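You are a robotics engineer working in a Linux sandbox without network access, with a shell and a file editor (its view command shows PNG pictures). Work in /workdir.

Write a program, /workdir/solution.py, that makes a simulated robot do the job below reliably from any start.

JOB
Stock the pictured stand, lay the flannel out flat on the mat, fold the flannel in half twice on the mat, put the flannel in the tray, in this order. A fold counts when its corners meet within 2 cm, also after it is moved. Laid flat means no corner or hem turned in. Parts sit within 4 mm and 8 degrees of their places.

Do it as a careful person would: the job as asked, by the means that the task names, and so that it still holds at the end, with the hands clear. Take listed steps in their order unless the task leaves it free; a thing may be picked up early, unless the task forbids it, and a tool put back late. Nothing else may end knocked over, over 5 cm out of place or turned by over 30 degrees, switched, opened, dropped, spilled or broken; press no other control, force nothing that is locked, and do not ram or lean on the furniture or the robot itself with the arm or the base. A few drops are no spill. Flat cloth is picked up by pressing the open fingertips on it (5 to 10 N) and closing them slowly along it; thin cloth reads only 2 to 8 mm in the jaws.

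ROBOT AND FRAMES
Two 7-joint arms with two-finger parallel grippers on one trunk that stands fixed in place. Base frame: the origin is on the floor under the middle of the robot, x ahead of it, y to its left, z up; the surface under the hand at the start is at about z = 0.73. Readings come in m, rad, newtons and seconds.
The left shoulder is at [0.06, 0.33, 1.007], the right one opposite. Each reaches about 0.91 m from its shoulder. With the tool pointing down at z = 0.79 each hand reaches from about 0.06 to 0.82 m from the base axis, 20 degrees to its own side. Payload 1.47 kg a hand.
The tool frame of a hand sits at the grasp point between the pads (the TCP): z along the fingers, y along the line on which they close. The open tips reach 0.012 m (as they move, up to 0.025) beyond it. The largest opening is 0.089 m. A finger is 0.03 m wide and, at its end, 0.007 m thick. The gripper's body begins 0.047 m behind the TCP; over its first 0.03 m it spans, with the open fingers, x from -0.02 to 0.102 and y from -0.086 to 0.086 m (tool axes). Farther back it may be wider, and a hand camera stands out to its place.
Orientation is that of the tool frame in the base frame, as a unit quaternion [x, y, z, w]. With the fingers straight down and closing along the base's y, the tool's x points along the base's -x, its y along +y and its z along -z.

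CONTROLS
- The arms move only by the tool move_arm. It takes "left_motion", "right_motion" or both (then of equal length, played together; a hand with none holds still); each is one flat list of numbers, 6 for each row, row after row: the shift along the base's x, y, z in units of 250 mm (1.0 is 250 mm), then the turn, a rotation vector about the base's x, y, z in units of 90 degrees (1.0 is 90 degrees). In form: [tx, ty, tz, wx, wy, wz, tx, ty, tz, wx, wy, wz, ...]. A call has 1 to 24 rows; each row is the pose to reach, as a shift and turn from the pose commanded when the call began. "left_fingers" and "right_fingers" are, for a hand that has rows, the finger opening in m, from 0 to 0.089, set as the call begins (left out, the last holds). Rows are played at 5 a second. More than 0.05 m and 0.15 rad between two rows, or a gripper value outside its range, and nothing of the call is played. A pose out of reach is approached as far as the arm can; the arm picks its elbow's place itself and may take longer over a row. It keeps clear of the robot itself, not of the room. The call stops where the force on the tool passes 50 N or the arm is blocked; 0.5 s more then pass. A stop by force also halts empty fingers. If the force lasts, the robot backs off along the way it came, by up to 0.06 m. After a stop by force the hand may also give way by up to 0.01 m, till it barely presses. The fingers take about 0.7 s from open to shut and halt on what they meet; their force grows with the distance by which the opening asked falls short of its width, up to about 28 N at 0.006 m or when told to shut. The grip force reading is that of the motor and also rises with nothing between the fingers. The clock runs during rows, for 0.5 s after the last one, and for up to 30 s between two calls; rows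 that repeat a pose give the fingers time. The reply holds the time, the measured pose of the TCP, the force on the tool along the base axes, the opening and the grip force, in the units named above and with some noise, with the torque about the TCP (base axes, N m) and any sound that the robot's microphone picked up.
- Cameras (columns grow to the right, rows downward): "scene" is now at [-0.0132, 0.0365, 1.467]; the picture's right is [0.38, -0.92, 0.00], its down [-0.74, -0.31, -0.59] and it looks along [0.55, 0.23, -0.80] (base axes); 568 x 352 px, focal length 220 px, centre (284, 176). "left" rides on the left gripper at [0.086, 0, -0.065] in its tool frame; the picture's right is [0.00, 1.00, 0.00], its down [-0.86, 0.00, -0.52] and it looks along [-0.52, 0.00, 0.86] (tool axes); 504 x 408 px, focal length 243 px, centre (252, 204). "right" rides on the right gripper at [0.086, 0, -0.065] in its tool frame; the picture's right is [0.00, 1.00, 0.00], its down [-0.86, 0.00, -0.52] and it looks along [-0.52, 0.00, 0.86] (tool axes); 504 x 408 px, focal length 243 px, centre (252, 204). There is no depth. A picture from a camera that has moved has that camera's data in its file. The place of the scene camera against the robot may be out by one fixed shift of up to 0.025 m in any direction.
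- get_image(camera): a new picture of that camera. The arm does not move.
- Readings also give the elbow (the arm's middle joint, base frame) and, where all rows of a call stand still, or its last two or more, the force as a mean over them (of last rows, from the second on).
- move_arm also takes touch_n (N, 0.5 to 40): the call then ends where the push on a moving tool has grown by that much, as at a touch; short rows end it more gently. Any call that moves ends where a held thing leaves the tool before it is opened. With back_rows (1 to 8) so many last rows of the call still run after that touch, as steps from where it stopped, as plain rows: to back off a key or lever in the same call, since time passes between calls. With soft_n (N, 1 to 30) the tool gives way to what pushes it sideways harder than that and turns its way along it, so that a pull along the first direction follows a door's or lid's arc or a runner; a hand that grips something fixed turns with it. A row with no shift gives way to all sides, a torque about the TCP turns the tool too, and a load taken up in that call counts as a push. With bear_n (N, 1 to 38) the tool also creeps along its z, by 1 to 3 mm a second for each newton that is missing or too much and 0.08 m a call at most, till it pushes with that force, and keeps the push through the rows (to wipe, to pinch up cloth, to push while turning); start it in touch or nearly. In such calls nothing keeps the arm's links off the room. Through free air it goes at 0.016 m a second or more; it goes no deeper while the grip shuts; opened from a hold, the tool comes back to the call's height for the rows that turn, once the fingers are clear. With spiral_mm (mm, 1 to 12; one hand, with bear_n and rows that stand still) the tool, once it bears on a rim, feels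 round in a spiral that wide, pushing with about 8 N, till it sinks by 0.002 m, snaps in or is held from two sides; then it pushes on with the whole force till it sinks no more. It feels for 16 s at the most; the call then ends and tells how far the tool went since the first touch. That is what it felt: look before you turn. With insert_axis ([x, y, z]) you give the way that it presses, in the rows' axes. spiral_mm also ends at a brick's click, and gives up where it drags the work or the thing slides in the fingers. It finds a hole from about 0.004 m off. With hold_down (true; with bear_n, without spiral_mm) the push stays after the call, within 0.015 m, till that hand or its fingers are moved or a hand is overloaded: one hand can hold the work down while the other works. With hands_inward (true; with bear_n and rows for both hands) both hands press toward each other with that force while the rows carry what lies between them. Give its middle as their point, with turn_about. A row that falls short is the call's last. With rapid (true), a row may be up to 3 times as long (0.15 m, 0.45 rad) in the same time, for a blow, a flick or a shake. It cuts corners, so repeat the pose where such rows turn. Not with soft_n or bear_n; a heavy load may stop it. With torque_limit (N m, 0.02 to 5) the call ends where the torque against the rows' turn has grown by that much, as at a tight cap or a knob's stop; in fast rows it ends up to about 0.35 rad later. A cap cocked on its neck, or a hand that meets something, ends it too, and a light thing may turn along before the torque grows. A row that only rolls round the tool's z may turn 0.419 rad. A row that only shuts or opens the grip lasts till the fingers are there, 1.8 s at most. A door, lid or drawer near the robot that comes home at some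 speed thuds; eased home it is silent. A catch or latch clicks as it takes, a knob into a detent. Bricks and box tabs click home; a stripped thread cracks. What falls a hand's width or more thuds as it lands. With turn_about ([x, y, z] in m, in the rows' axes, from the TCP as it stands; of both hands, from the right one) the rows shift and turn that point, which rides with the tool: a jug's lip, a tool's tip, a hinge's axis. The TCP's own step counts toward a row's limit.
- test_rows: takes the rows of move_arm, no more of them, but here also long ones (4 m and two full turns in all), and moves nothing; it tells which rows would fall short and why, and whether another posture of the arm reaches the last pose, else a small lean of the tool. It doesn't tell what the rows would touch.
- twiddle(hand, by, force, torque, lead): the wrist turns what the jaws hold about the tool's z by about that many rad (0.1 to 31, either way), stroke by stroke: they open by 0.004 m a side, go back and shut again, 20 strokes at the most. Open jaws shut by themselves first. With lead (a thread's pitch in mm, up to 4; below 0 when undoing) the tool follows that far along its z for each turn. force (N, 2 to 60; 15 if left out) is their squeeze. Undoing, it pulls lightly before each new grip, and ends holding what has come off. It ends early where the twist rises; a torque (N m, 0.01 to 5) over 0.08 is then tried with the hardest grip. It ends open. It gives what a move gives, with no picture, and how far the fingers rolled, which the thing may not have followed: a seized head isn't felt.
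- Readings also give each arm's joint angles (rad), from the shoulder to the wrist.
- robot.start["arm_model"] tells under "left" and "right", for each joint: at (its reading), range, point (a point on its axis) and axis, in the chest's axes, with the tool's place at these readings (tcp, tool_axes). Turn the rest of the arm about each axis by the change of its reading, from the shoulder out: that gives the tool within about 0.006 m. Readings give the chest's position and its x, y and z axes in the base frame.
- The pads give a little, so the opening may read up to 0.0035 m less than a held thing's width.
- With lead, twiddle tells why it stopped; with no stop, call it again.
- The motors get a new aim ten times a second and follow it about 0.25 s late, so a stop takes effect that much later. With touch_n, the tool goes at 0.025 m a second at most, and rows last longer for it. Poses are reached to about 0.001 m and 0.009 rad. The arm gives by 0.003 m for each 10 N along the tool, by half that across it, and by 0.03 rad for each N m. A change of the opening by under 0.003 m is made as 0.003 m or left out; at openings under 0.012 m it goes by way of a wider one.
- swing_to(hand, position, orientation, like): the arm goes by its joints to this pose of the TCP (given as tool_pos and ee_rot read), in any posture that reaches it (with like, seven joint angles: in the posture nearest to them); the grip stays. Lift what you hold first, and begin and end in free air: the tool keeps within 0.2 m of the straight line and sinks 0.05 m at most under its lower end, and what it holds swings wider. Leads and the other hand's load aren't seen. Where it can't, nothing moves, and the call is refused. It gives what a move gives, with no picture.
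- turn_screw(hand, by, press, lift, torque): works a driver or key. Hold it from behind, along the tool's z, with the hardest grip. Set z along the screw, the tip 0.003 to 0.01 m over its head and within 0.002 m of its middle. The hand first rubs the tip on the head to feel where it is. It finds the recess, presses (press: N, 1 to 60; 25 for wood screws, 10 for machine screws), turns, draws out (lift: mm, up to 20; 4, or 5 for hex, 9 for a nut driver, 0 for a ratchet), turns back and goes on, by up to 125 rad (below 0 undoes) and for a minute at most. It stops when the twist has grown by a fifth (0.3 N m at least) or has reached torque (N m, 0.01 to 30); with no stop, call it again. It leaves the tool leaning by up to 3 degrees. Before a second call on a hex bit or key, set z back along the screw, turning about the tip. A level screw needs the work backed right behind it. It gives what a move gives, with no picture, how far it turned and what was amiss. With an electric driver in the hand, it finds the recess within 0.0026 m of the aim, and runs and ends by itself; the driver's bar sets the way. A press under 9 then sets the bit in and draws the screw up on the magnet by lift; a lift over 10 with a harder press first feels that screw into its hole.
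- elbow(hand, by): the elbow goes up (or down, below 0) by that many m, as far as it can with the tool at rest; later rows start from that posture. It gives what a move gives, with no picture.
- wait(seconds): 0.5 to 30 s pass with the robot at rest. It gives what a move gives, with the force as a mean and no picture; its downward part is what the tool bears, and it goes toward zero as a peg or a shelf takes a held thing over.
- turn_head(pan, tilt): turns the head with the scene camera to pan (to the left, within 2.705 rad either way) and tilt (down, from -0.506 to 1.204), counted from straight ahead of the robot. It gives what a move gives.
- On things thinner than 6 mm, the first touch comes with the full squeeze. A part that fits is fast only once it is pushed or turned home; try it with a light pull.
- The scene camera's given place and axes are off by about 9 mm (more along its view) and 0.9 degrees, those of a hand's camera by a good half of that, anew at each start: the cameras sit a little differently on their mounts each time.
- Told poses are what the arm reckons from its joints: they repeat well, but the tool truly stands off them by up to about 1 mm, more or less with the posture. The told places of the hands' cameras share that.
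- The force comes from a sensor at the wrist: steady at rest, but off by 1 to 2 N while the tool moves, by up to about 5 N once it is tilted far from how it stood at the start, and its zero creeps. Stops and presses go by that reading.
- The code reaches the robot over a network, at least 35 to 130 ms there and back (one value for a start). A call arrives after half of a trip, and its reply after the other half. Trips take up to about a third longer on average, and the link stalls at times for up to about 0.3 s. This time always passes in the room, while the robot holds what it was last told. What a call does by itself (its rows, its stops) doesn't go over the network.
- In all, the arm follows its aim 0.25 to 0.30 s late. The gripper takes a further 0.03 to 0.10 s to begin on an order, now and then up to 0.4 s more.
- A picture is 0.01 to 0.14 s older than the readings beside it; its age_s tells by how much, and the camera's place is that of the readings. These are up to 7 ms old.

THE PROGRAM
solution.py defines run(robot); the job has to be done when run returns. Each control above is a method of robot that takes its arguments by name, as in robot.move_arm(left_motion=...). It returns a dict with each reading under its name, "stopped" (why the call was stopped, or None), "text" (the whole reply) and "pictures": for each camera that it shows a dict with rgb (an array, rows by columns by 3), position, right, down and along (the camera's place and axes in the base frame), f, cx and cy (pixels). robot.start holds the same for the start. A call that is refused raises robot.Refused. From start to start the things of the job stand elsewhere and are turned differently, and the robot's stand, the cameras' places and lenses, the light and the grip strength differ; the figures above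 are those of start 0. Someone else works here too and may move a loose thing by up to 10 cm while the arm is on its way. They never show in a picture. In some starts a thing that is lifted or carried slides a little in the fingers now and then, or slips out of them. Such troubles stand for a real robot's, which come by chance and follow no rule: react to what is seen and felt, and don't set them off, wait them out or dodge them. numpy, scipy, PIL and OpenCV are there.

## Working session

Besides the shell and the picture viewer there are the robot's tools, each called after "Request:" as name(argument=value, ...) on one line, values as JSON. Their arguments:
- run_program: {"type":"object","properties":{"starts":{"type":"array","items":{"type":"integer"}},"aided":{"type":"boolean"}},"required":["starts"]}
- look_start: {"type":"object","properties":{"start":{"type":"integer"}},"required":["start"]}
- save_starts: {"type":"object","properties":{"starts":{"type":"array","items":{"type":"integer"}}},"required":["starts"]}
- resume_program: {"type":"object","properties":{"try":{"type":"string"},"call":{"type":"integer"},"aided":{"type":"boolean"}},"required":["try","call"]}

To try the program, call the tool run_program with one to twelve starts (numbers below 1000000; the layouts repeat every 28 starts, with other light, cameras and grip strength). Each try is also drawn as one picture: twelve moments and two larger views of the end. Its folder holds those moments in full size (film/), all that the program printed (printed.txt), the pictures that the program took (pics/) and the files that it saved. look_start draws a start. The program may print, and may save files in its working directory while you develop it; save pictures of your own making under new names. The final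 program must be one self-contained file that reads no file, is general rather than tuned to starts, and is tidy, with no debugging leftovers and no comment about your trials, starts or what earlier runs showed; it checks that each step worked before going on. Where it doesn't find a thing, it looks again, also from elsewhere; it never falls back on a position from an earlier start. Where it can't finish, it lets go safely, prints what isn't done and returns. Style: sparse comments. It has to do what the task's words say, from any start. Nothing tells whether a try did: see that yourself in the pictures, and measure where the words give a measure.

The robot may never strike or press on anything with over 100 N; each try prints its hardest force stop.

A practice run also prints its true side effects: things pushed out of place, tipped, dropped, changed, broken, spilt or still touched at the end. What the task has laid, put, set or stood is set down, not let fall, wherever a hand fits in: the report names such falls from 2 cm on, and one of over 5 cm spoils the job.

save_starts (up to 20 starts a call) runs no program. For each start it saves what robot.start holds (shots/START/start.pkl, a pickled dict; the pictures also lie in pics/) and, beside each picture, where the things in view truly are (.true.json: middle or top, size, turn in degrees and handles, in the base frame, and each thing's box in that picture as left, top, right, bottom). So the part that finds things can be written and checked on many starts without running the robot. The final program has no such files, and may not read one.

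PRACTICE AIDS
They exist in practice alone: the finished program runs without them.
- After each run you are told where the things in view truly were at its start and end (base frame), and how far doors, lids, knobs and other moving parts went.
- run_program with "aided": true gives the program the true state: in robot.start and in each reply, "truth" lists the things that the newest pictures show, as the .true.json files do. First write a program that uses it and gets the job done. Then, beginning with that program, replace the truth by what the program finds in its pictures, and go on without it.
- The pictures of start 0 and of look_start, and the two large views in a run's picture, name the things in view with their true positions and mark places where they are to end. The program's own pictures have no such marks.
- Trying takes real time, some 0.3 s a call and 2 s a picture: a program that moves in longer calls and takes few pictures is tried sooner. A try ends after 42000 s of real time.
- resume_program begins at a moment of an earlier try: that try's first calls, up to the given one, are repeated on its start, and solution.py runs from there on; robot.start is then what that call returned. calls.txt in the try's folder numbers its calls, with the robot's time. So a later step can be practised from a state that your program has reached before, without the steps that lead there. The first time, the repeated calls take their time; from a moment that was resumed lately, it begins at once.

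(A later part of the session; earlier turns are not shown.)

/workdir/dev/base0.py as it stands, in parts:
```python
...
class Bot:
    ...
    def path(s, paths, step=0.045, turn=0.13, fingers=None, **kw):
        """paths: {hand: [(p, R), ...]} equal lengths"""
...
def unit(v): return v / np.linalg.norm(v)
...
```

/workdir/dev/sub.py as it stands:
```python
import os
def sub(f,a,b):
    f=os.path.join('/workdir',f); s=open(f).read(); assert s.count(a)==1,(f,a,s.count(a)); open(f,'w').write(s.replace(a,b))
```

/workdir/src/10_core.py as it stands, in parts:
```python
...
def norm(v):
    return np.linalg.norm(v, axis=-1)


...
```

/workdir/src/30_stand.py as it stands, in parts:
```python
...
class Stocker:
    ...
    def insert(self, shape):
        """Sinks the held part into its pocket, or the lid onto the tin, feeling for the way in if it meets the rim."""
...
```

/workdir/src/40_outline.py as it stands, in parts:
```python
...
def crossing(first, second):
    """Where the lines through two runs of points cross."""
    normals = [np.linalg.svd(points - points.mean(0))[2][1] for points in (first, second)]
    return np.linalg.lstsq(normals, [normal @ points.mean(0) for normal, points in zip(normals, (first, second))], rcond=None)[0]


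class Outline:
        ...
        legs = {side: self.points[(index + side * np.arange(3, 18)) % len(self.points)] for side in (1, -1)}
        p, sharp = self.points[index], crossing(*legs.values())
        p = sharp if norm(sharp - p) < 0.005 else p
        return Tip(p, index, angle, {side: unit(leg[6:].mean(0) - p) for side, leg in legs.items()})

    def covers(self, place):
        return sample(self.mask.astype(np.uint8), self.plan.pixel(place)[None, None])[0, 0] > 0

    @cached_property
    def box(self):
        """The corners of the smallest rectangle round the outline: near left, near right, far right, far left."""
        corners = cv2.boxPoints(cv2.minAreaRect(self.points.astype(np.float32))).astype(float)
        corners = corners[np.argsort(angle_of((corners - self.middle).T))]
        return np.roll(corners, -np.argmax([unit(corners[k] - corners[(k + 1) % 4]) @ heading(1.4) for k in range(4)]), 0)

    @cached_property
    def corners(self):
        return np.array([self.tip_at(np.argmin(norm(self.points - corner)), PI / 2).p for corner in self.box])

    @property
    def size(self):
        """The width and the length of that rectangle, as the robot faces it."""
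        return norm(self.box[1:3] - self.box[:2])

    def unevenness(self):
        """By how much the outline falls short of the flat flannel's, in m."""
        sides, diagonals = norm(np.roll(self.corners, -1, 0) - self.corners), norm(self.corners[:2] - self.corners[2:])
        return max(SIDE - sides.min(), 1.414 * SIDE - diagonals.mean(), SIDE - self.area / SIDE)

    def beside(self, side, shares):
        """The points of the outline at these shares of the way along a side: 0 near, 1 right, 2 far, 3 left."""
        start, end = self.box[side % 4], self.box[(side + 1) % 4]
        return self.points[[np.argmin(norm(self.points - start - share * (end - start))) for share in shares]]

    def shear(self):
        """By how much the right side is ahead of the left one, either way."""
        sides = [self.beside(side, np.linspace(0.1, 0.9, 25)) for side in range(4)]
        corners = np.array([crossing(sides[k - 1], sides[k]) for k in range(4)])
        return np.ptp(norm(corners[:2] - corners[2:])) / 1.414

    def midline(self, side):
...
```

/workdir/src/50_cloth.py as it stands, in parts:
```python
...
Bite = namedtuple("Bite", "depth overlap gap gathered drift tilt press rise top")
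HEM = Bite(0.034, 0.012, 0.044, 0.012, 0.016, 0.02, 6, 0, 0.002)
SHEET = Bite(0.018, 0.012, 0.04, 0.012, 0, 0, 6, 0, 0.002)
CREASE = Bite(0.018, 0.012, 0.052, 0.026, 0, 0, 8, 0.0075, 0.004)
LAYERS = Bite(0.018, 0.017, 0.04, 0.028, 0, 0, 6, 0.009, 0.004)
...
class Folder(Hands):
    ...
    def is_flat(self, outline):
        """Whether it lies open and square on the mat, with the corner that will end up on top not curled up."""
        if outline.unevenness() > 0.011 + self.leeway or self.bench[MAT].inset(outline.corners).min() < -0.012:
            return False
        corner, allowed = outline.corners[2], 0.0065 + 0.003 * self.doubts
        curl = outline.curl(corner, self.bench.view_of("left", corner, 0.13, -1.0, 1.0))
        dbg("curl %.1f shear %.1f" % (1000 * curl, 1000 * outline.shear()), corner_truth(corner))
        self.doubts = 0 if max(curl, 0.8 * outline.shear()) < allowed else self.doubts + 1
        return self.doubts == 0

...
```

```bash
cd /workdir && grep -h "tray grip" runs/04[58]_*/log.txt | head -5; python3 - <<'E'
import sys; sys.path.insert(0,'dev')
from sub import sub
f='src/40_outline.py'
sub(f,'''    def shear(self):
        """By how much the right side is ahead of the left one, either way."""
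        sides = [self.beside(side, np.linspace(0.1, 0.9, 25)) for side in range(4)]
        corners = np.array([crossing(sides[k - 1], sides[k]) for k in range(4)])
        return np.ptp(norm(corners[:2] - corners[2:])) / 1.414
''','''    @cached_property
    def frame(self):
        """Where the lines of the four sides cross."""
        sides = [self.beside(side, np.linspace(0.1, 0.9, 25)) for side in range(4)]
        return np.array([crossing(sides[k - 1], sides[k]) for k in range(4)])

    def shear(self):
        """By how much the right side is ahead of the left one, either way."""
        return np.ptp(norm(self.frame[:2] - self.frame[2:])) / 1.414

    def bluntness(self):
        """How much is missing of the bluntest corner."""
        return max(((corner - self.points) @ unit(corner - self.middle)).min() for corner in self.frame)
''')
f='src/50_cloth.py'
sub(f,'''        if outline.unevenness() > 0.011 + self.leeway or self.bench''','''        if max(outline.unevenness(), outline.bluntness()) > 0.011 + self.leeway or self.bench''')
sub(f,'''SHEET = Bite(0.018, 0.012, 0.04, 0.012, 0, 0, 6, 0, 0.002)
CREASE = Bite(0.018, 0.012, 0.052''','''SHEET = Bite(0.018, 0.012, 0.048, 0.022, 0, 0, 6, 0.006, 0.002)
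CREASE = Bite(0.018, 0.01, 0.052''')
E
grep -n "rise" src/50_cloth.py; cat dev/t_mock.py | head -60
```

```text
tray grip 0.0027 [ 0.04 -0.13  0.33]
tray grip 0.0027 [ 0.25 -1.27  0.56]
tray grip 0.0029 [ 0.   -0.39  0.38]
tray grip 0.0031 [-0.48 -0.11 -0.11]
tray grip 0.0029 [ 0.42 -0.89  0.29]
6:# sweeps an edge up. tilt: sets both fingertips down. press: the push. rise: how far the hand lifts off before it shuts.
8:Bite = namedtuple("Bite", "depth overlap gap gathered drift tilt press rise top")
161:            if bite.rise:
162:                rig.move({hand: [rig.aim[hand].moved(bite.rise * UP)] for hand in hands}, rest=1)
311:            stretch = rises(norm((far_right - SHOULDER["right"])[:2]), 0.685, 0.703) * (length == SIDE)
321:        rolled = 1 - rises(tip.angle, 0.9, 1.3)
325:            share = max(rolled, rises(twist, 0.2, 0.8))
346:        for share, rise in ((0, 0.2), (0.15, 0.45), (0.4, 0.7), (0.7, 0.9), (1, 1)):
347:            places = abreast(middle + share * (goal - middle), angle_of(-spot.way) - (1 - share) * turn, span + (1 - rise) * (norm(across) - span))
349:                stops[hand].append(Stop(places[hand], top[hand].height * rise, pair[hand].yaw + share * (top[hand].yaw - pair[hand].yaw)))
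464:        span = norm(left - right) * (1.01 if pair["right"].bite.rise else 0.99)cat: dev/t_mock.py: No such file or directory
```

```bash
cd /workdir && ls -la dev/t_* | head -30; diff -rq src dev/src_v6; ls view shots | head -20; cat /var/tmp/.out/left 2>/dev/null | head -0
```

```text
-rw-r--r-- 1 agent agent 1024 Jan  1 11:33 dev/t_block.py
-rw-r--r-- 1 agent agent 1592 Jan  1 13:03 dev/t_choose.py
-rw-r--r-- 1 agent agent 1421 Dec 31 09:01 dev/t_cloth.py
-rw-r--r-- 1 agent agent  602 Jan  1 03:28 dev/t_elbow.py
-rw-r--r-- 1 agent agent 1374 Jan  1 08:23 dev/t_flip.py
-rw-r--r-- 1 agent agent 1097 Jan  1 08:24 dev/t_flip2.py
-rw-r--r-- 1 agent agent  545 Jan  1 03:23 dev/t_mat.py
-rw-r--r-- 1 agent agent 2526 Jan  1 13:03 dev/t_plan.py
-rw-r--r-- 1 agent agent  928 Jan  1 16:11 dev/t_restow.py
-rw-r--r-- 1 agent agent 1241 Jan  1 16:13 dev/t_ret.py
-rw-r--r-- 1 agent agent  684 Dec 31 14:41 dev/t_stand.py
Only in src: 10_core.py
Only in src: 20_view.py
Only in src: 25_shape.py
Only in src: 28_bench.py
Only in src: 30_stand.py
Only in src: 40_outline.py
Only in src: 45_room.py
Only in src: 50_cloth.py
Only in src: 90_main.py
shots:
0
1
10
11
12
13
14
15
16
17
18
19
2
20
21
22
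23
24
25
```

```bash
cd /workdir; ls; ls dev src; wc -l src/*; cat dev/build.sh; cat dev/devtools.py; cat dev/exp_c3.py
```

```text
dev
pics
runs
shots
solution.py
src
start0
view
dev:
base0.py
build.sh
corners.py
cu.py
curl.py
devtools.py
eval_parts.py
exp_c1.py
exp_c2.py
exp_c3.py
exp_c4.py
exp_cloth.py
exp_l1.py
exp_l2.py
exp_l3.py
exp_l4.py
exp_l5.py
exp_l6.py
exp_l7.py
exp_l8.py
exp_l9.py
exp_s2.py
exp_stock.py
exp_survey.py
f1.py
f2.py
f2pics.py
f3.py
flats.py
hist.py
lab.py
lab_a.py
lab_b.py
lab_c.py
layers.py
lg.sh
lib.py
mont.py
ortho.py
packs.py
plan_pic.py
pm.py
rooms.py
shear.py
src_v1
src_v2
src_v3
src_v4
src_v5
src_v5b
src_v6
strip.py
sub.py
t_block.py
t_choose.py
t_cloth.py
t_elbow.py
t_flip.py
t_flip2.py
t_mat.py
t_plan.py
t_restow.py
t_ret.py
t_stand.py
tops.py
tune.py
z2.sh
zoom.py
zt.py

src:
10_core.py
20_view.py
25_shape.py
28_bench.py
30_stand.py
40_outline.py
45_room.py
50_cloth.py
90_main.py
   286 src/10_core.py
   127 src/20_view.py
   342 src/25_shape.py
   131 src/28_bench.py
   436 src/30_stand.py
   162 src/40_outline.py
   121 src/45_room.py
   568 src/50_cloth.py
    22 src/90_main.py
  2195 total
#!/bin/bash
# build.sh -> final program (dbg lines stripped);  build.sh exp.py -> dev program
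cd /workdir
if [ -z "$1" ]; then cat src/*.py | grep -vE '^\s*dbg(_look)?\(' > solution.py; else cat src/*.py dev/devtools.py "$@" > solution.py; fi
python3 -c "import ast;ast.parse(open('solution.py').read())"
# ---- development only
import builtins, os, pickle, time
np.set_printoptions(precision=4, suppress=True, linewidth=200)
START = int(os.getcwd().split('start')[-1].split('_')[0]) if 'start' in os.getcwd() else 0
_log = open('log.txt', 'w') if 'runs' in os.getcwd() else None
def print(*a):
    builtins.print(*a, file=_log, flush=True)
TRUTH = {}
class Spy:
    """Logs calls and saves pictures."""
    STD = ('tool_pos', 'ee_rot', 'wrist_force', 'moment', 'finger_gap', 'finger_force', 'joint angles', 'elbow:', 'mean force', 'joints allow', 'chest', 'head pan', 'stops so far')
    def __init__(s, robot):
        s.r = robot; s.start = robot.start; s.Refused = robot.Refused; s.n = 0; s.last = robot.start; s.calls = open('trace.txt', 'w')
        TRUTH.update({t['name']: t for t in robot.start.get('truth', [])})
    def __getattr__(s, name):
        def call(**k):
            import sys
            f = sys._getframe(1); chain = []
            while f and len(chain) < 6:
                if f.f_code.co_name not in ('play', 'move', 'go', 'stay', 'look', '<module>', '<dictcomp>', '<listcomp>'): chain.append(f.f_code.co_name)
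                if f.f_code.co_name == 'run': break
                f = f.f_back
            r = getattr(s.r, name)(**k); s.n += 1
            TRUTH.update({t['name']: t for t in r.get('truth', [])})
            extra = [l for l in r['text'].split('\n') if not l.startswith('t:') and not any(x in l[:32] for x in s.STD) and l != 'taken']
            if name == 'get_image':
                p = r['pictures'][k['camera']]
                pickle.dump({**p, 'truth': {t['name']: t for t in r.get('truth', [])}, 'state': {a: b for a, b in s.last.items() if a not in ('pictures', 'truth', 'text')}, 'by': chain}, open('p%03d_%s_%s.pkl' % (s.n, k['camera'], chain[0]), 'wb'))
                line = k['camera']
            elif 't' in r:
                s.last = r
                line = 't=%.1f ' % r['t'] + str({a: b for a, b in k.items() if 'motion' not in a})
                for h in HANDS:
                    if h + '_motion' in k or k.get('hand') == h:
                        line += ' | %s %s F%s g%s/%s J%s' % (h[0], r[h + '_tool_pos'], r.get(h + '_mean force', r[h + '_wrist_force']), r[h + '_finger_gap'], r[h + '_finger_force'], np.round(r[h + '_joint angles'], 1).tolist())
            else: line = ''
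            s.calls.write('%d %s %s %s %s\n' % (s.n, '<'.join(chain[:3]), name, line, extra or '')); s.calls.flush()
            if name != 'test_rows' and any(('out of reach' in l or 'passed its limit' in l or 'blocked' in l) for l in extra): print('!!', s.n, chain[:2], str(extra)[:200])
            return r
        return call

NAMES = {'stand': 'polishing stand', 'tin': 'wax tin', 'lid': 'wax tin lid', 'block': 'buffing block', 'rouge': 'rouge bar', 'board': 'polishing board'}
def against_truth(t):
    T = TRUTH.get(NAMES.get(t.shape.name, t.shape.name))
    if not T: return ''
    return '[%s t%.1f/%d%s]' % (((t.p - T.get('centre', T.get('top'))) * 1000).round(1), np.degrees(t.tilt), T.get('tilt', 0),
                                '' if t.shape.form == 'disc' else ' y%.1f' % wrap(np.degrees(t.yaw) - T['yaw'], 0, 90))
def errors(bench):
    return '\n'.join('%s %.2f %s' % (s.name, t.score, against_truth(t)) for s, t in bench.things.items())
def cloth_truth():
    t = TRUTH.get('flannel')
    if not t: return ''
    c = np.array(t['own_corners']); worst = 1000 * max(norm(a - b) for a in c for b in c)
    pairs = sorted(1000 * norm(c[i] - c[j]) for i in range(4) for j in range(i))[:2]
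    return 'open %s top %s %s own %s' % (t['lies_open'], t['top_z'], 'ALL %.0f' % worst if worst < 90 else 'PAIRS %.0f %.0f' % tuple(pairs) if pairs[1] < 60 else '', ' '.join('%d,%d,%d' % tuple(np.round((np.array(c) - [0, 0, .73]) * 1000)) for c in t['own_corners']))
dbg = print
def dbg_look(folder, tag, hands=None):
    if not TRUTH: return
    def call():
        for h in (hands or sorted(folder.holding) or HANDS): folder.rig.look(h)
    call.__code__ = call.__code__.replace(co_name='dbg' + tag)
    call()
    print(tag, cloth_truth(), [folder.rig.pose(h).point([0, 0, .0255]) for h in sorted(folder.holding)], [folder.rig.gap(h) for h in sorted(folder.holding)])
def corner_truth(p):
    t = TRUTH.get('flannel')
    if not t: return ''
    c = np.array(t['own_corners']); k = np.argmin(norm(c[:, :2] - p))
    return 'c%d%s' % (k, np.round((c[k] - vec(p, TABLE)) * 1000).astype(int).tolist())

_run = run
class Capped(Spy):
    def __getattr__(s, name):
        if s.last['t'] > 1200: raise Trouble('time cap')
        return Spy.__getattr__(s, name)
_survey = Bench.survey
def _told(bench):
    _survey(bench)
    print(errors(bench), '\nwall', bench.wall - bench[MAT].p[1], bench.rig.mount)
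Bench.survey = _told
_stock = Stocker.run
def _stocked(self):
    _stock(self); print('STOCKED t=%.0f' % self.rig.now['t'])
Stocker.run = _stocked
def run(robot):
    spy = Capped(robot)
    _run(spy)
    builtins.print('end t=%.0f' % spy.last['t'], cloth_truth())
```

```bash
cd /workdir; cat src/50_cloth.py
```

```text
# ---------------------------------------------------------------- handling the flannel

# depth: how far in from a hem or crease the cloth is held. overlap: how far in from its side. gap, gathered: the openings
# between which the pressed fingers gather a ridge. drift: how far the hand moves inward meanwhile, so that the outer finger
# sweeps an edge up. tilt: sets both fingertips down. press: the push. rise: how far the hand lifts off before it shuts.
# top: the cloth's height.
Bite = namedtuple("Bite", "depth overlap gap gathered drift tilt press rise top")
HEM = Bite(0.034, 0.012, 0.044, 0.012, 0.016, 0.02, 6, 0, 0.002)
SHEET = Bite(0.018, 0.012, 0.048, 0.022, 0, 0, 6, 0.006, 0.002)
CREASE = Bite(0.018, 0.01, 0.052, 0.026, 0, 0, 8, 0.0075, 0.004)
LAYERS = Bite(0.018, 0.017, 0.04, 0.028, 0, 0, 6, 0.009, 0.004)
PACKET = Bite(0.036, 0.012, 0.048, 0.012, 0.018, 0.04, 7, 0, 0.007)
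LEANS = sorted(grid(np.linspace(-0.7, 0.7, 15), np.linspace(-0.4, 0.4, 9)), key=lambda lean: lean ** 2 @ [1, 3])
Stop = namedtuple("Stop", "place height yaw")
Spot = namedtuple("Spot", "middle way run_up")
Step = namedtuple("Step", "do worked repeatable height top name")


class Pinch(namedtuple("Pinch", "hand mark offset inset yaw inward bite cost")):
    """A pinch beside a mark, which is a point of the flannel's outline."""

    @staticmethod
    def across(hand, mark, along, inward, bite, flip, inset=0.0):
        offset = inward * (bite.depth - bite.gap / 2) * (bite.drift > 0) + along * (bite.overlap + inset)
        yaw = wrap(angle_of(along) + flip, azimuth(hand, mark + offset) - PI)
        return Pinch(hand, mark, offset, inset, yaw, inward, bite, 1.0 * (flip != 0) + 20 * inset)

    @property
    def held(self):
        return self.mark + self.offset + self.inward * self.bite.drift

    def with_bite(self, **changes):
        return self._replace(bite=self.bite._replace(**changes))

    def pose(self, z):
        return Pose.by_point(vec(self.mark + self.offset, z), self.yaw, self.inward * self.bite.tilt)


def abreast(middle, facing, span):
    """The places of the two hands side by side."""
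    return {hand: middle + side * span / 2 * left_of(heading(facing)) for hand, side in zip(HANDS, (1, -1))}


def trailing(length, run_up, floor=0.0):
    """How far short of their last place, and how high, the hands pass as they lay down cloth that hangs by length.
    The lower hem touches down at a glancing angle, so that it is dragged out straight and not turned under."""
    return [(length + run_up, length + 0.04), (length + run_up, length + 0.006), (length - 0.025, length - 0.019),
            (0.03, floor + 0.035), (0.012, floor + 0.016), (0, floor + 0.008)]


class Hands:
    """Pinches, carries and lets go of cloth."""

    def __init__(self, bench):
        self.bench, self.rig = bench, bench.rig
        self.holding, self.missed, self.touched = {}, [], False

    # ---- planning

    def lack(self, hand, pose, gap):
        """By how much reach and room fall short at a pose, in m."""
        elbow_room = norm((pose.point([0, 0, -0.25]) - SHOULDER[hand])[:2]) - 0.225
        slacks = [reach_slack(hand, pose) - 0.012, elbow_room, 0.08 * (wrist_slack(hand, pose) - 0.28),
                  3 * self.bench.hand_room(pose, gap, 0, floor=TABLE - 0.005)]
        return -sum(min(0, slack) for slack in slacks)

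    def strain(self, pinch):
        """How awkward a pinch is: more so over the board's edge or where one has missed, impossible over the tray's rim."""
        pose, partner = pinch.pose(self.bench.support(pinch.held) + 0.005), other_hand(pinch.hand)
        swept = pose.point(grid((-0.017, 0, 0.017), np.linspace(-1, 1, 9) * (pinch.bite.gap / 2 + 0.009), [tip_reach(0)]))
        tray, board, lack = self.bench[TRAY].inset(swept), self.bench[BOARD].inset(swept), self.lack(pinch.hand, pose, pinch.bite.gap)
        if lack > 0.008 or tray.min() < 0.004 and tray.max() > 0 or partner in self.holding and apart(pose, self.rig.aim[partner]) < 0.008:
            return np.inf
        misses = sum(norm(pinch.held - other.held) < 0.03 and abs(wrap(pinch.yaw - other.yaw, 0, PI)) < 0.3 for other in self.missed)
        return pinch.cost + 0.6 * misses + 100 * lack + 2 * (board.min() < 0 < board.max())

    def posture(self, hand, stop, way):
        """The most upright pose for a stop, leaning along the way rather than aside, with its cost."""
        best = (np.inf, None)
        for ahead, aside in LEANS:
            cost = ahead ** 2 + 3 * aside ** 2
            if cost > best[0]:
                break
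            height = TABLE + stop.height + 0.017 * (abs(ahead) + abs(aside))
            pose = Pose.by_point(vec(stop.place, height), stop.yaw, ahead * way + aside * left_of(way))
            best = min(best, (cost + 200 * self.lack(hand, pose, 0.028), pose), key=lambda option: option[0])
        crossed = max(0, -stop.place[1] * np.sign(SHOULDER[hand][1]) - 0.3)
        return best[0] + 8 * crossed, best[1]

    def routes(self, stops, way):
        """The hands' poses for their stops, and how awkward they are at the worst."""
        postures = {hand: [self.posture(hand, stop, way) for stop in stops[hand]] for hand in stops}
        routes = {hand: [pose for _, pose in postures[hand]] for hand in stops}
        crowding = max(max(0, 0.012 - apart(a, b)) for a, b in zip(*routes.values())) if len(routes) > 1 else 0
        return routes, sum(max(cost for cost, _ in postures[hand]) for hand in stops) + 1000 * crowding

    def best_pair(self, options, stops_of, way, limit):
        """The easiest pair of pinches, of each hand's options, with which the stops can be reached; with its cost."""
        rated = [[(self.strain(pinch), pinch) for pinch in options[hand]] for hand in HANDS]
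        best = (limit, None)
        for (first, left), (second, right) in sorted(itertools.product(*rated), key=lambda pair: pair[0][0] + pair[1][0])[:12]:
            if first + second >= best[0]:
                break
            pair = {"left": left, "right": right}
            best = min(best, (first + second + self.routes(stops_of(pair), way)[1], pair), key=lambda option: option[0])
        return best

    # ---- handling

    def holds(self):
        """Whether each hand that had cloth still has it."""
        kept = {hand: pinch for hand, pinch in self.holding.items() if self.rig.gap(hand) > 0.001}
        whole, self.holding = len(kept) == len(self.holding), kept
        return whole

    def tips(self, hand):
        return self.rig.pose(hand).point([0, 0, tip_reach(0)])

    def hover(self, pinch):
        arrived = self.bench.travel(pinch.hand, pinch.pose(self.bench.support(pinch.held) + 0.06), fingers=pinch.bite.gap)
        if arrived:
            self.rig.raise_elbow(pinch.hand)
        else:
            self.missed.append(pinch)
        return arrived

    def press(self, pinches):
        """Sets the open fingertips on the cloth. Returns whether they bear on it."""
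        rig, force, self.touched = self.rig, max(pinch.bite.press for pinch in pinches), True
        rig.move({pinch.hand: [pinch.pose(self.bench.support(pinch.held) + pinch.bite.top + 0.003)] for pinch in pinches}, step=0.012, rest=1)
        return self.bear([pinch.hand for pinch in pinches], force)

    def bear(self, hands, force):
        return any(self.rig.stay(hands, 7, bear_n=force) and all(self.rig.force(hand)[2] > 0.4 * force for hand in hands) for _ in range(3))

    def tilt_down(self, pinch):
        """Tilts a hand that presses on a heap of cloth till its outer finger touches the ground beside it."""
        rig, hand, gap = self.rig, pinch.hand, pinch.bite.gap
        for _ in range(2):
            ends = rig.pose(hand).point(grid([0], (-gap / 2 - 0.003, gap / 2 + 0.003), [tip_reach(gap)]))
            aloft = ends[:, 2].min() - self.bench.support(pinch.held)
            dbg("  aloft", hand, round(aloft * 1000, 1))
            if aloft > 0.001:
                pinch = pinch.with_bite(tilt=pinch.bite.tilt + min(0.15, (aloft + 0.0005) / (gap + 0.006)))
                rig.go(hand, pinch.pose(self.tips(hand)[2]), rest=1)
                self.bear([hand], pinch.bite.press)
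            else:
                break

    def close(self, pinches, bearing):
        """Closes the pressed fingers step by step and lifts a little. Returns whether each hand has caught cloth."""
        rig, bite, hands = self.rig, pinches[0].bite, [pinch.hand for pinch in pinches]
        steps = max(1, round((bite.gap - bite.gathered) / 0.008))
        for opening in np.linspace(bite.gap, bite.gathered, steps + 1)[1:]:
            if bearing:
                rig.move({pinch.hand: [rig.aim[pinch.hand].moved(vec(pinch.inward * bite.drift / steps, 0))] for pinch in pinches},
                         fingers=opening, bear_n=bite.press)
                bearing = not rig.now["stopped"]
        if bearing:
            if bite.rise:
                rig.move({hand: [rig.aim[hand].moved(bite.rise * UP)] for hand in hands}, rest=1)
            rig.stay(hands, 1, fingers=0)
            dbg("  shut", [rig.gap(hand) for hand in hands])
            dbg_look(self, "shut", hands)
        rig.move({pinch.hand: [Pose.by_point(self.tips(pinch.hand) + 0.02 * UP, pinch.yaw)] for pinch in pinches}, step=0.008, rest=1)
        dbg("pinch", bearing, hands, [rig.gap(hand) for hand in hands])
        self.holding.update((pinch.hand, pinch) for pinch in pinches if bearing and 0.0015 <= rig.gap(pinch.hand) < 0.016)
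        empty = [pinch for pinch in pinches if pinch.hand not in self.holding]
        self.missed += empty
        if empty:
            rig.stay([pinch.hand for pinch in empty], 3, fingers=bite.gap)
        return not empty

    def take_tip(self, pinch):
        """Goes over a tip of the flannel, follows it if it has shifted and pinches it. Returns whether the hand holds it."""
        for _ in range(4):
            if self.strain(pinch) == np.inf or not self.hover(pinch):
                break
            into = unit(pinch.held - pinch.mark)
            near = Outline(self.rig.look(pinch.hand), pinch.mark, 0.24, self.bench.support(pinch.held) - TABLE + pinch.bite.top)
            tip = near.tip_near(pinch.mark, into)
            dbg("near", pinch.hand, None if tip is None else (tip - pinch.mark) * 1000, corner_truth(pinch.mark if tip is None else tip))
            if tip is not None and self.strain(pinch._replace(mark=tip)) < np.inf:
                pinch = pinch._replace(mark=tip)
            if near.covers(pinch.mark + pinch.offset):
                bearing = self.press([pinch])
                if bearing and pinch.bite.drift and not near.covers(pinch.mark + pinch.offset - pinch.inward * pinch.bite.gap / 2):
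                    self.tilt_down(pinch)
                if self.close([pinch], bearing):
                    return True
                pinch = pinch._replace(offset=pinch.offset + 0.007 * into)
            elif near.found:
                pinch = pinch._replace(mark=near.outermost(pinch.mark, -into))
            else:
                break
        self.missed.append(pinch)
        return False

    def take_together(self, pinches):
        """Pinches with the hovering hands at once. Returns whether each has a full ridge of cloth."""
        return self.close(pinches, self.press(pinches)) and all(self.rig.gap(pinch.hand) > 0.00215 for pinch in pinches)

    def take_layers(self, crease, hems):
        """Pinches two layers at their open hems. Lifting their crease first raises one arch in both."""
        rig = self.rig
        lowest = 0.036 if rig.gap(crease.hand) > 0.003 else 0.044
        for higher, gap in ((0, hems.bite.gap), (0.01, 0.036), (0.02, 0.034)):
            self.holding.pop(hems.hand, None)
            rig.stay(hems.hand, 2, fingers=gap)
            rig.move({crease.hand: [Pose.by_point(vec(crease.held, TABLE + lowest + higher), crease.yaw)]}, step=0.008, rest=2)
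            if self.take_together([hems.with_bite(gap=gap)]) and 0.0034 < rig.gap(hems.hand) < 0.008:
                return self.holds()
        return False

    def take_both(self, pair, outline):
        """Pinches with both hands, if the flannel still lies as outlined. Returns whether both hold it."""
        self.bench.park("left")
        if not (self.hover(pair["right"]) and self.hover(pair["left"]) and outline.unmoved([self.rig.look(hand) for hand in HANDS])):
            return False
        if pair["right"].bite is LAYERS:
            return self.take_together([pair["left"]]) and self.take_layers(pair["left"], pair["right"])
        return self.take_together(list(pair.values()))

    def carry(self, stops, way, step, rest=0, **options):
        """Takes the held cloth through stops. Returns whether all went well."""
        done = self.rig.move(self.routes(stops, way)[0], step=step, rest=rest, **options)
        if not done and self.rig.bumped():
            self.bench.bumps += 1
        return self.holds() and (done or "touch_n" in options)

    def release(self, way, sweep=0.0):
        """Opens the hands and lifts them; with a sweep, the rear fingers first stroke the pinched hem flat."""
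        rig, hands = self.rig, sorted(self.holding)
        ends = {hand: Stop(self.tips(hand)[:2], self.tips(hand)[2] - TABLE, rig.aim[hand].yaw) for hand in hands}
        middle = np.mean([end.place for end in ends.values()], 0)
        rig.stay(hands, 2, fingers=0.028)
        self.holding = {}
        strokes = [([(0.005, 0), (0.5 * sweep, -0.004), (sweep, -0.004)], 0.006)] if sweep else []
        for path, step in strokes + [([(sweep + 0.004, 0.012), (sweep + 0.012, 0.05)], 0.014)]:
            self.carry({hand: [Stop(end.place + way * ahead + 0.16 * min(ahead, sweep) * unit(end.place - middle), end.height + up, end.yaw)
                               for ahead, up in path] for hand, end in ends.items()}, way, step, rest=1)

    def let_go(self):
        """Sets down whatever cloth the hands still hold; what hangs from them is trailed over the mat toward the robot."""
        self.holds()
        for hand in set(HANDS) - set(self.holding):
            if self.holding:
                self.rig.go(hand, self.rig.aim[hand].moved(0.03 * UP), fingers=0.03)
                self.bench.park(hand)
        if self.holding:
            pinches, mat = dict(self.holding), self.bench[MAT].p
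            middle = np.mean([self.tips(hand) for hand in pinches], 0)
            way, end, up = -unit(sum(pinch.inward for pinch in pinches.values())), middle[:2], middle[2] - TABLE
            path = []
            if up > 0.08:
                way, end = vec(-1, 0), vec(mat[0] - 0.13, np.clip(middle[1], mat[1] - 0.05, mat[1] + 0.03))
                path.append((min(up, 0.3) - 0.02, up))
            path.append((0, self.bench.support(end) - TABLE + 0.012))
            self.carry({hand: [Stop(self.tips(hand)[:2] + end - middle[:2] - short * way, height, self.rig.aim[hand].yaw)
                               for short, height in path] for hand in pinches}, way, 0.025, rest=1)
< truncated lines 262-328 >
...(share < 0.5))

    @staticmethod
    def laying(pair, spot, span):
        """The stops that trail the hanging flannel onto the mat, from its far side toward the robot."""
        facing, length = angle_of(-spot.way), SIDE - HEM.depth
        turn = wrap(facing + PI / 2 - angle_of(pair["left"].mark - pair["right"].mark))
        path = [(length - 0.07, length + 0.04)] + trailing(length, spot.run_up)
        middle = spot.middle + left_of(spot.way) * (pair["left"].inset - pair["right"].inset) / 2
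        return {hand: [Stop(abreast(middle - (short + SIDE / 2 - length) * spot.way, facing, span)[hand], up,
                            wrap(facing + PI / 2, pinch.yaw + turn, PI)) for short, up in path] for hand, pinch in pair.items()}

    def lifting(self, pair, spot, span):
        """The stops that lift the held hem from where the hands are and turn it across the spot."""
        tips, stops = {hand: self.tips(hand)[:2] for hand in HANDS}, {hand: [] for hand in HANDS}
        across, middle = tips["left"] - tips["right"], (tips["left"] + tips["right"]) / 2
        top = {hand: laying[0] for hand, laying in self.laying(pair, spot, span).items()}
        goal, turn = (top["left"].place + top["right"].place) / 2, wrap(angle_of(spot.way) - PI / 2 - angle_of(across))
        for share, rise in ((0, 0.2), (0.15, 0.45), (0.4, 0.7), (0.7, 0.9), (1, 1)):
            places = abreast(middle + share * (goal - middle), angle_of(-spot.way) - (1 - share) * turn, span + (1 - rise) * (norm(across) - span))
            for hand in HANDS:
                stops[hand].append(Stop(places[hand], top[hand].height * rise, pair[hand].yaw + share * (top[hand].yaw - pair[hand].yaw)))
        return stops

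    def choose(self, outline, spot):
        """The best pinches at the two ends of a hem, in the order in which to make them; None if no hem can be taken."""
        def stops_of(pair):
            return {hand: stops[2::4] for hand, stops in self.laying(pair, spot, SIDE - 2 * HEM.overlap).items()}

        def joins(ends, *tips):
            return all(any(norm(tip.p - end) < 0.045 for end in ends) for tip in tips)

        # Taking the edge just laid again only helps a flannel that is nearly open; an open one gains by being turned over.
        again = np.interp(outline.area / SIDE ** 2, (0.84, 0.88, 0.94, 0.97), (3, -1, -1, 2.5)) + 1.5 * self.repeats
        loose = outline.open_side()
        hems = sorted(((cost + again * joins(self.laid_edge, a, b) - 3 * joins(loose, a, b), a, b) for cost, a, b in outline.hems()),
                      key=lambda hem: hem[0])
        best = (hems[0][0] + 4 if hems else 0, None, False)
        for (cost, a, b), (first, second) in itertools.product(hems, (HANDS, HANDS[::-1])):
            turn = abs(wrap(angle_of(spot.way) - PI / 2 - angle_of(a.p - b.p if first == "left" else b.p - a.p)))
            cost += 0.3 * turn
            if cost < best[0] and turn < 1.9:
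                options = {first: list(self.pinches(first, a, 1)), second: list(self.pinches(second, b, -1))}
                strain, pair = self.best_pair(options, stops_of, -spot.way, best[0] - cost)
                if pair:
                    best = (cost + strain, [pair[first], pair[second]][::1 if a.angle < b.angle else -1], joins(self.laid_edge, a, b))
        dbg("choose %.2f" % best[0], best[1] and [(p.hand, p.mark, round(p.yaw, 2), p.bite.drift > 0, corner_truth(p.mark)) for p in best[1]])
        self.repeats = (self.repeats + 1) * best[2]
        return best[1]

    def take_hem(self, first, second):
        """Pinches one tip, draws it aside if the other hand needs the room, and pinches the other."""
        self.bench.park(second.hand)
        if not self.take_tip(first):
            return False
        away = unit(first.mark - second.mark)
        for shift in np.arange(0, 0.13, 0.02):
            stop = Stop(self.holding[first.hand].held + away * shift, 0.02 + 0.012 * (shift > 0), first.yaw)
            pose = self.posture(first.hand, stop, away)[1]
            if min(apart(pose, second.pose(TABLE + up)) for up in (0, 0.06)) > 0.025:
                break
        if shift > 0 and not self.carry({first.hand: [stop]}, away, 0.02, rest=1):
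            return False
        return self.take_tip(second) and len(self.holding) == 2

    def lay(self, pair, spot):
        """Lifts the held hem, draws it taut and lays the flannel on the spot."""
        way, widest = -spot.way, SIDE + 0.008 - sum(HEM.overlap + pinch.inset for pinch in pair.values())
        span = min(norm(self.tips("left") - self.tips("right")), widest - 0.015)
        while span < 0.25 and self.routes(self.lifting(pair, spot, span), way)[1] > 2:
            span += 0.02
        if not self.carry(self.lifting(pair, spot, span), way, 0.035, rest=2):
            return
        if not self.carry({hand: stops[:1] for hand, stops in self.laying(pair, spot, widest).items()}, way, 0.003, touch_n=4):
            return
        dbg("stretched", span, norm(self.tips("left") - self.tips("right")), self.rig.gap("left"), self.rig.gap("right"))
        laying = self.laying(pair, spot, norm(self.tips("left") - self.tips("right")) - 0.005)
        if not self.carry({hand: stops[:3] for hand, stops in laying.items()}, way, 0.025, rest=3):
            return
        dbg_look(self, "hang")
        if self.carry({hand: stops[3:] for hand, stops in laying.items()}, way, 0.026, rest=2):
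            self.place, self.laid_edge, self.missed = spot.middle, [self.tips(hand)[:2] + 0.02 * spot.way for hand in HANDS], []
            self.release(spot.way, HEM.depth + 0.026)

    def draw(self, outline):
        """Draws a tip of the flannel out, and toward the place where both hands reach well."""
        shift, mat, options = (self.HANDY + self.bench[MAT].p[:2]) / 2 - outline.middle, self.bench[MAT].p[:2], []
        for tip, hand, side in itertools.product(outline.tips, HANDS, (1, -1)):
            outward = unit(tip.p - outline.middle)
            goal = np.clip(tip.p + shift + 0.05 * outward, mat - 0.17, mat + 0.17)
            for pinch in self.pinches(hand, tip, side):
                stop = Stop(goal, 0.03, wrap(pinch.yaw, azimuth(hand, goal) - PI))
                if abs(stop.yaw - pinch.yaw) < 1:
                    options.append((self.strain(pinch) + tip.angle - 15 * outward @ (goal - tip.p), pinch, stop))
        options = [(cost + self.posture(pinch.hand, stop, pinch.inward)[0], pinch, stop)
                   for cost, pinch, stop in sorted(options, key=lambda option: option[0])[:12] if cost < np.inf]
        if not options:
            raise Trouble("the flannel lies where no hand can pinch it")
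        _, pinch, stop = min(options, key=lambda option: option[0])
        dbg("draw", pinch.hand, pinch.mark, stop.place, corner_truth(pinch.mark))
        self.bench.park(other_hand(pinch.hand))
        if self.take_tip(pinch) and self.carry({pinch.hand: [stop]}, pinch.inward, 0.015, rest=1):
            self.place = (outline.middle + stop.place) / 2

    def spread(self, outline):
        """One step toward a flat flannel: a hem is taken and laid afresh or, if none can be, a tip is drawn out."""
        spot = self.spot(PI, SIDE, SIDE, 0.08)
        dbg("spot", spot.middle - self.bench[MAT].p[:2], spot)
        pinches = self.choose(outline, spot)
        if pinches is None:
            self.draw(outline)
        elif self.take_hem(*pinches):
            self.lay({pinch.hand: pinch for pinch in pinches}, spot)
        return True

    def is_flat(self, outline):
        """Whether it lies open and square on the mat, with the corner that will end up on top not curled up."""
        if max(outline.unevenness(), outline.bluntness()) > 0.011 + self.leeway or self.bench[MAT].inset(outline.corners).min() < -0.012:
            return False
        corner, allowed = outline.corners[2], 0.0065 + 0.003 * self.doubts
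        curl = outline.curl(corner, self.bench.view_of("left", corner, 0.13, -1.0, 1.0))
        dbg("curl %.1f shear %.1f" % (1000 * curl, 1000 * outline.shear()), corner_truth(corner))
        self.doubts = 0 if max(curl, 0.8 * outline.shear()) < allowed else self.doubts + 1
        return self.doubts == 0

    # ---- folding and stowing

    def moving(self, pair, spot):
        """The stops that lift the flannel by a crease till it hangs, and trail it down on a spot."""
        left, right = (pair[hand].held for hand in HANDS)
        turn, length = wrap(angle_of(spot.way) + PI / 2 - angle_of(left - right), 0, PI), SIDE / 2 - SHEET.depth
        aside = left_of(spot.way) * (sum(pinch.offset for pinch in pair.values()) @ turned(-turn).apply(vec(left_of(spot.way), 0))[:2]) / 2
        end = spot.middle + spot.way * (length - SIDE / 4) + aside
        floor = self.bench.support(spot.middle) - TABLE + pair["left"].bite.top / 2
        path = [((left + right) / 2, length + 0.04, 0)]
        path += [(end - spot.way * short, up, turn) for short, up in trailing(length, spot.run_up, floor)]
        span = norm(left - right) * (1.01 if pair["right"].bite.rise else 0.99)
        return {hand: [Stop(abreast(place, angle_of(left - right) - PI / 2 + twist, span)[hand], up, pinch.yaw + twist)
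                       for place, up, twist in path] for hand, pinch in pair.items()}

    def take_up(self, outline, marks, bites, spot):
        """Lifts the flannel by the line between two marks and brings it to where it starts to trail. Returns whether it did."""
        along = unit(marks[1] - marks[0])
        options = {hand: [Pinch.across(hand, mark, side * along, left_of(along), bite, flip, inset)
                          for flip, inset in grid((0, PI), (0, 0.017, 0.034, 0.05) if bite is SHEET else [0])]
                   for hand, mark, bite, side in zip(HANDS, marks, bites, (1, -1))}
        cost, pair = self.best_pair(options, lambda pair: self.moving(pair, spot), spot.way, 12)
        dbg("plan", round(cost, 2), spot, pair and [(p.mark, round(p.yaw, 2)) for p in pair.values()])
        if not (pair and self.take_both(pair, outline)):
            return False
        self.place = spot.middle
        return self.carry({hand: stops[:2] for hand, stops in self.moving(pair, spot).items()}, spot.way, 0.022, rest=1)

    def lay_down(self, spot):
        """Trails the hanging flannel onto a spot. Returns whether both hands brought it there."""
        dbg_look(self, "high")
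        stops = self.moving(self.holding, spot)
        if not (self.carry({hand: stops[hand][1:3] for hand in HANDS}, spot.way, 0.02, rest=2)
                and self.carry({hand: stops[hand][3:] for hand in HANDS}, spot.way, 0.024, rest=1)):
            return False
        dbg_look(self, "down")
        self.place, self.laid_edge = spot.middle, [self.tips(hand)[:2] + 0.02 * spot.way for hand in HANDS]
        self.release(spot.way)
        return True

    def first_fold(self, outline):
        """Lifts the flannel by its middle so that its halves hang together, and lays it down as a strip with the crease on the left."""
        spot = self.spot(PI / 2, SIDE / 2, SIDE, 0.11)
        return self.take_up(outline, outline.midline(2), (SHEET, SHEET), spot) and self.lay_down(spot)

    def second_fold(self, outline):
        """Folds the strip in the same way, to a packet with the new crease toward the robot."""
        spot = self.spot(PI, SIDE / 2, SIDE / 2, 0.11)
        return self.take_up(outline, outline.midline(3), (CREASE, LAYERS), spot) and self.lay_down(spot)

    def even_out(self, outline):
        """Hangs the packet from its crease and lays it down again, which draws the slack out of its layers."""
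        spot = self.spot(PI, SIDE / 2, SIDE / 2, 0.11)
        return self.take_up(outline, outline.crease_ends(), (PACKET, PACKET), spot) and self.lay_down(spot)

    def stow(self, outline):
        """Carries the packet by its crease and draws it into the tray over the far rim."""
        def spot_in(tray):
            return Spot(tray.p[:2], -heading(tray_heading(tray)), 0.08)

        tray = Clearer(self.bench).find_tray()
        if not self.take_up(outline, outline.crease_ends(), (PACKET, PACKET), spot_in(tray)):
            return False
        seen = find_level(TRAY, [self.rig.look(hand) for hand in HANDS], tray.p, np.arange(0, PI / 2, 0.04))
        dbg("tray from above", seen.score, against_truth(seen))
        if seen.score > 0.3 and 0.008 < norm(seen.p - tray.p) < 0.13:
            tray = self.bench.note(seen)
        return self.lay_down(spot_in(tray))

    def is_strip(self, outline):
        return outline.is_folded(SIDE / 2, SIDE, self.leeway)

    def is_packet(self, outline):
        return outline.is_folded(SIDE / 2, SIDE / 2, self.leeway)

    @staticmethod
    def is_loose_packet(outline):
        return outline.is_folded(SIDE / 2, SIDE / 2, 0.022)

    def is_stowed(self, outline):
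        tray = fit(self.bench[TRAY], [outline.view], (8, 6, 4, 3, 2), LEVEL)
        dbg("tray at last", tray.score, against_truth(tray), tray.inset(outline.points).min())
        inside = tray.score > 0.3 and tray.inset(outline.points).min() > 0.003
        return inside and outline.is_folded(SIDE / 2, SIDE / 2, self.leeway + 0.001)

    def run(self):
        """Does one step at a time and looks. A step that fails is repeated if it can be; else the flannel is laid out afresh."""
        def untouched_sheet(outline):
            return not self.touched and outline.unevenness() < 0.016

        def untouched_strip(outline):
            return not self.touched and outline.is_folded(SIDE / 2, SIDE, self.leeway + 0.004)

        steps = [Step(self.spread, self.is_flat, None, 0.42, HEM.top, "lay the flannel out flat"),
                 Step(self.first_fold, self.is_strip, untouched_sheet, 0.35, CREASE.top, "fold the flannel once"),
                 Step(self.second_fold, self.is_loose_packet, untouched_strip, 0.28, PACKET.top, "fold the flannel again"),
                 Step(self.even_out, self.is_packet, self.is_loose_packet, 0.28, PACKET.top, "bring the flannel's corners together"),
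                 Step(self.stow, self.is_stowed, self.is_loose_packet, 0.3, PACKET.top, "put the flannel in the tray")]
        self.bench.lowest = TABLE + 0.13
        Clearer(self.bench).run()
        done, stalls, outline = 0, 0, self.look()
        for count in range(self.MOST_STEPS):
            step, self.touched, self.leeway = steps[done], False, 0.0003 * max(0, count - 8)
            finished = step.do(outline)
            self.let_go()
            outline = self.look(step.height, step.top)
            if finished and step.worked(outline):
                done, stalls = done + 1, 0
            elif done and stalls < 2 and step.repeatable(outline):
                stalls += 1
            else:
                done = 0
            dbg("STEP", step.name, "->", done, "t=%.0f" % self.rig.now["t"])
            if done == len(steps):
                return
        raise Trouble("it could not " + steps[done].name)
```

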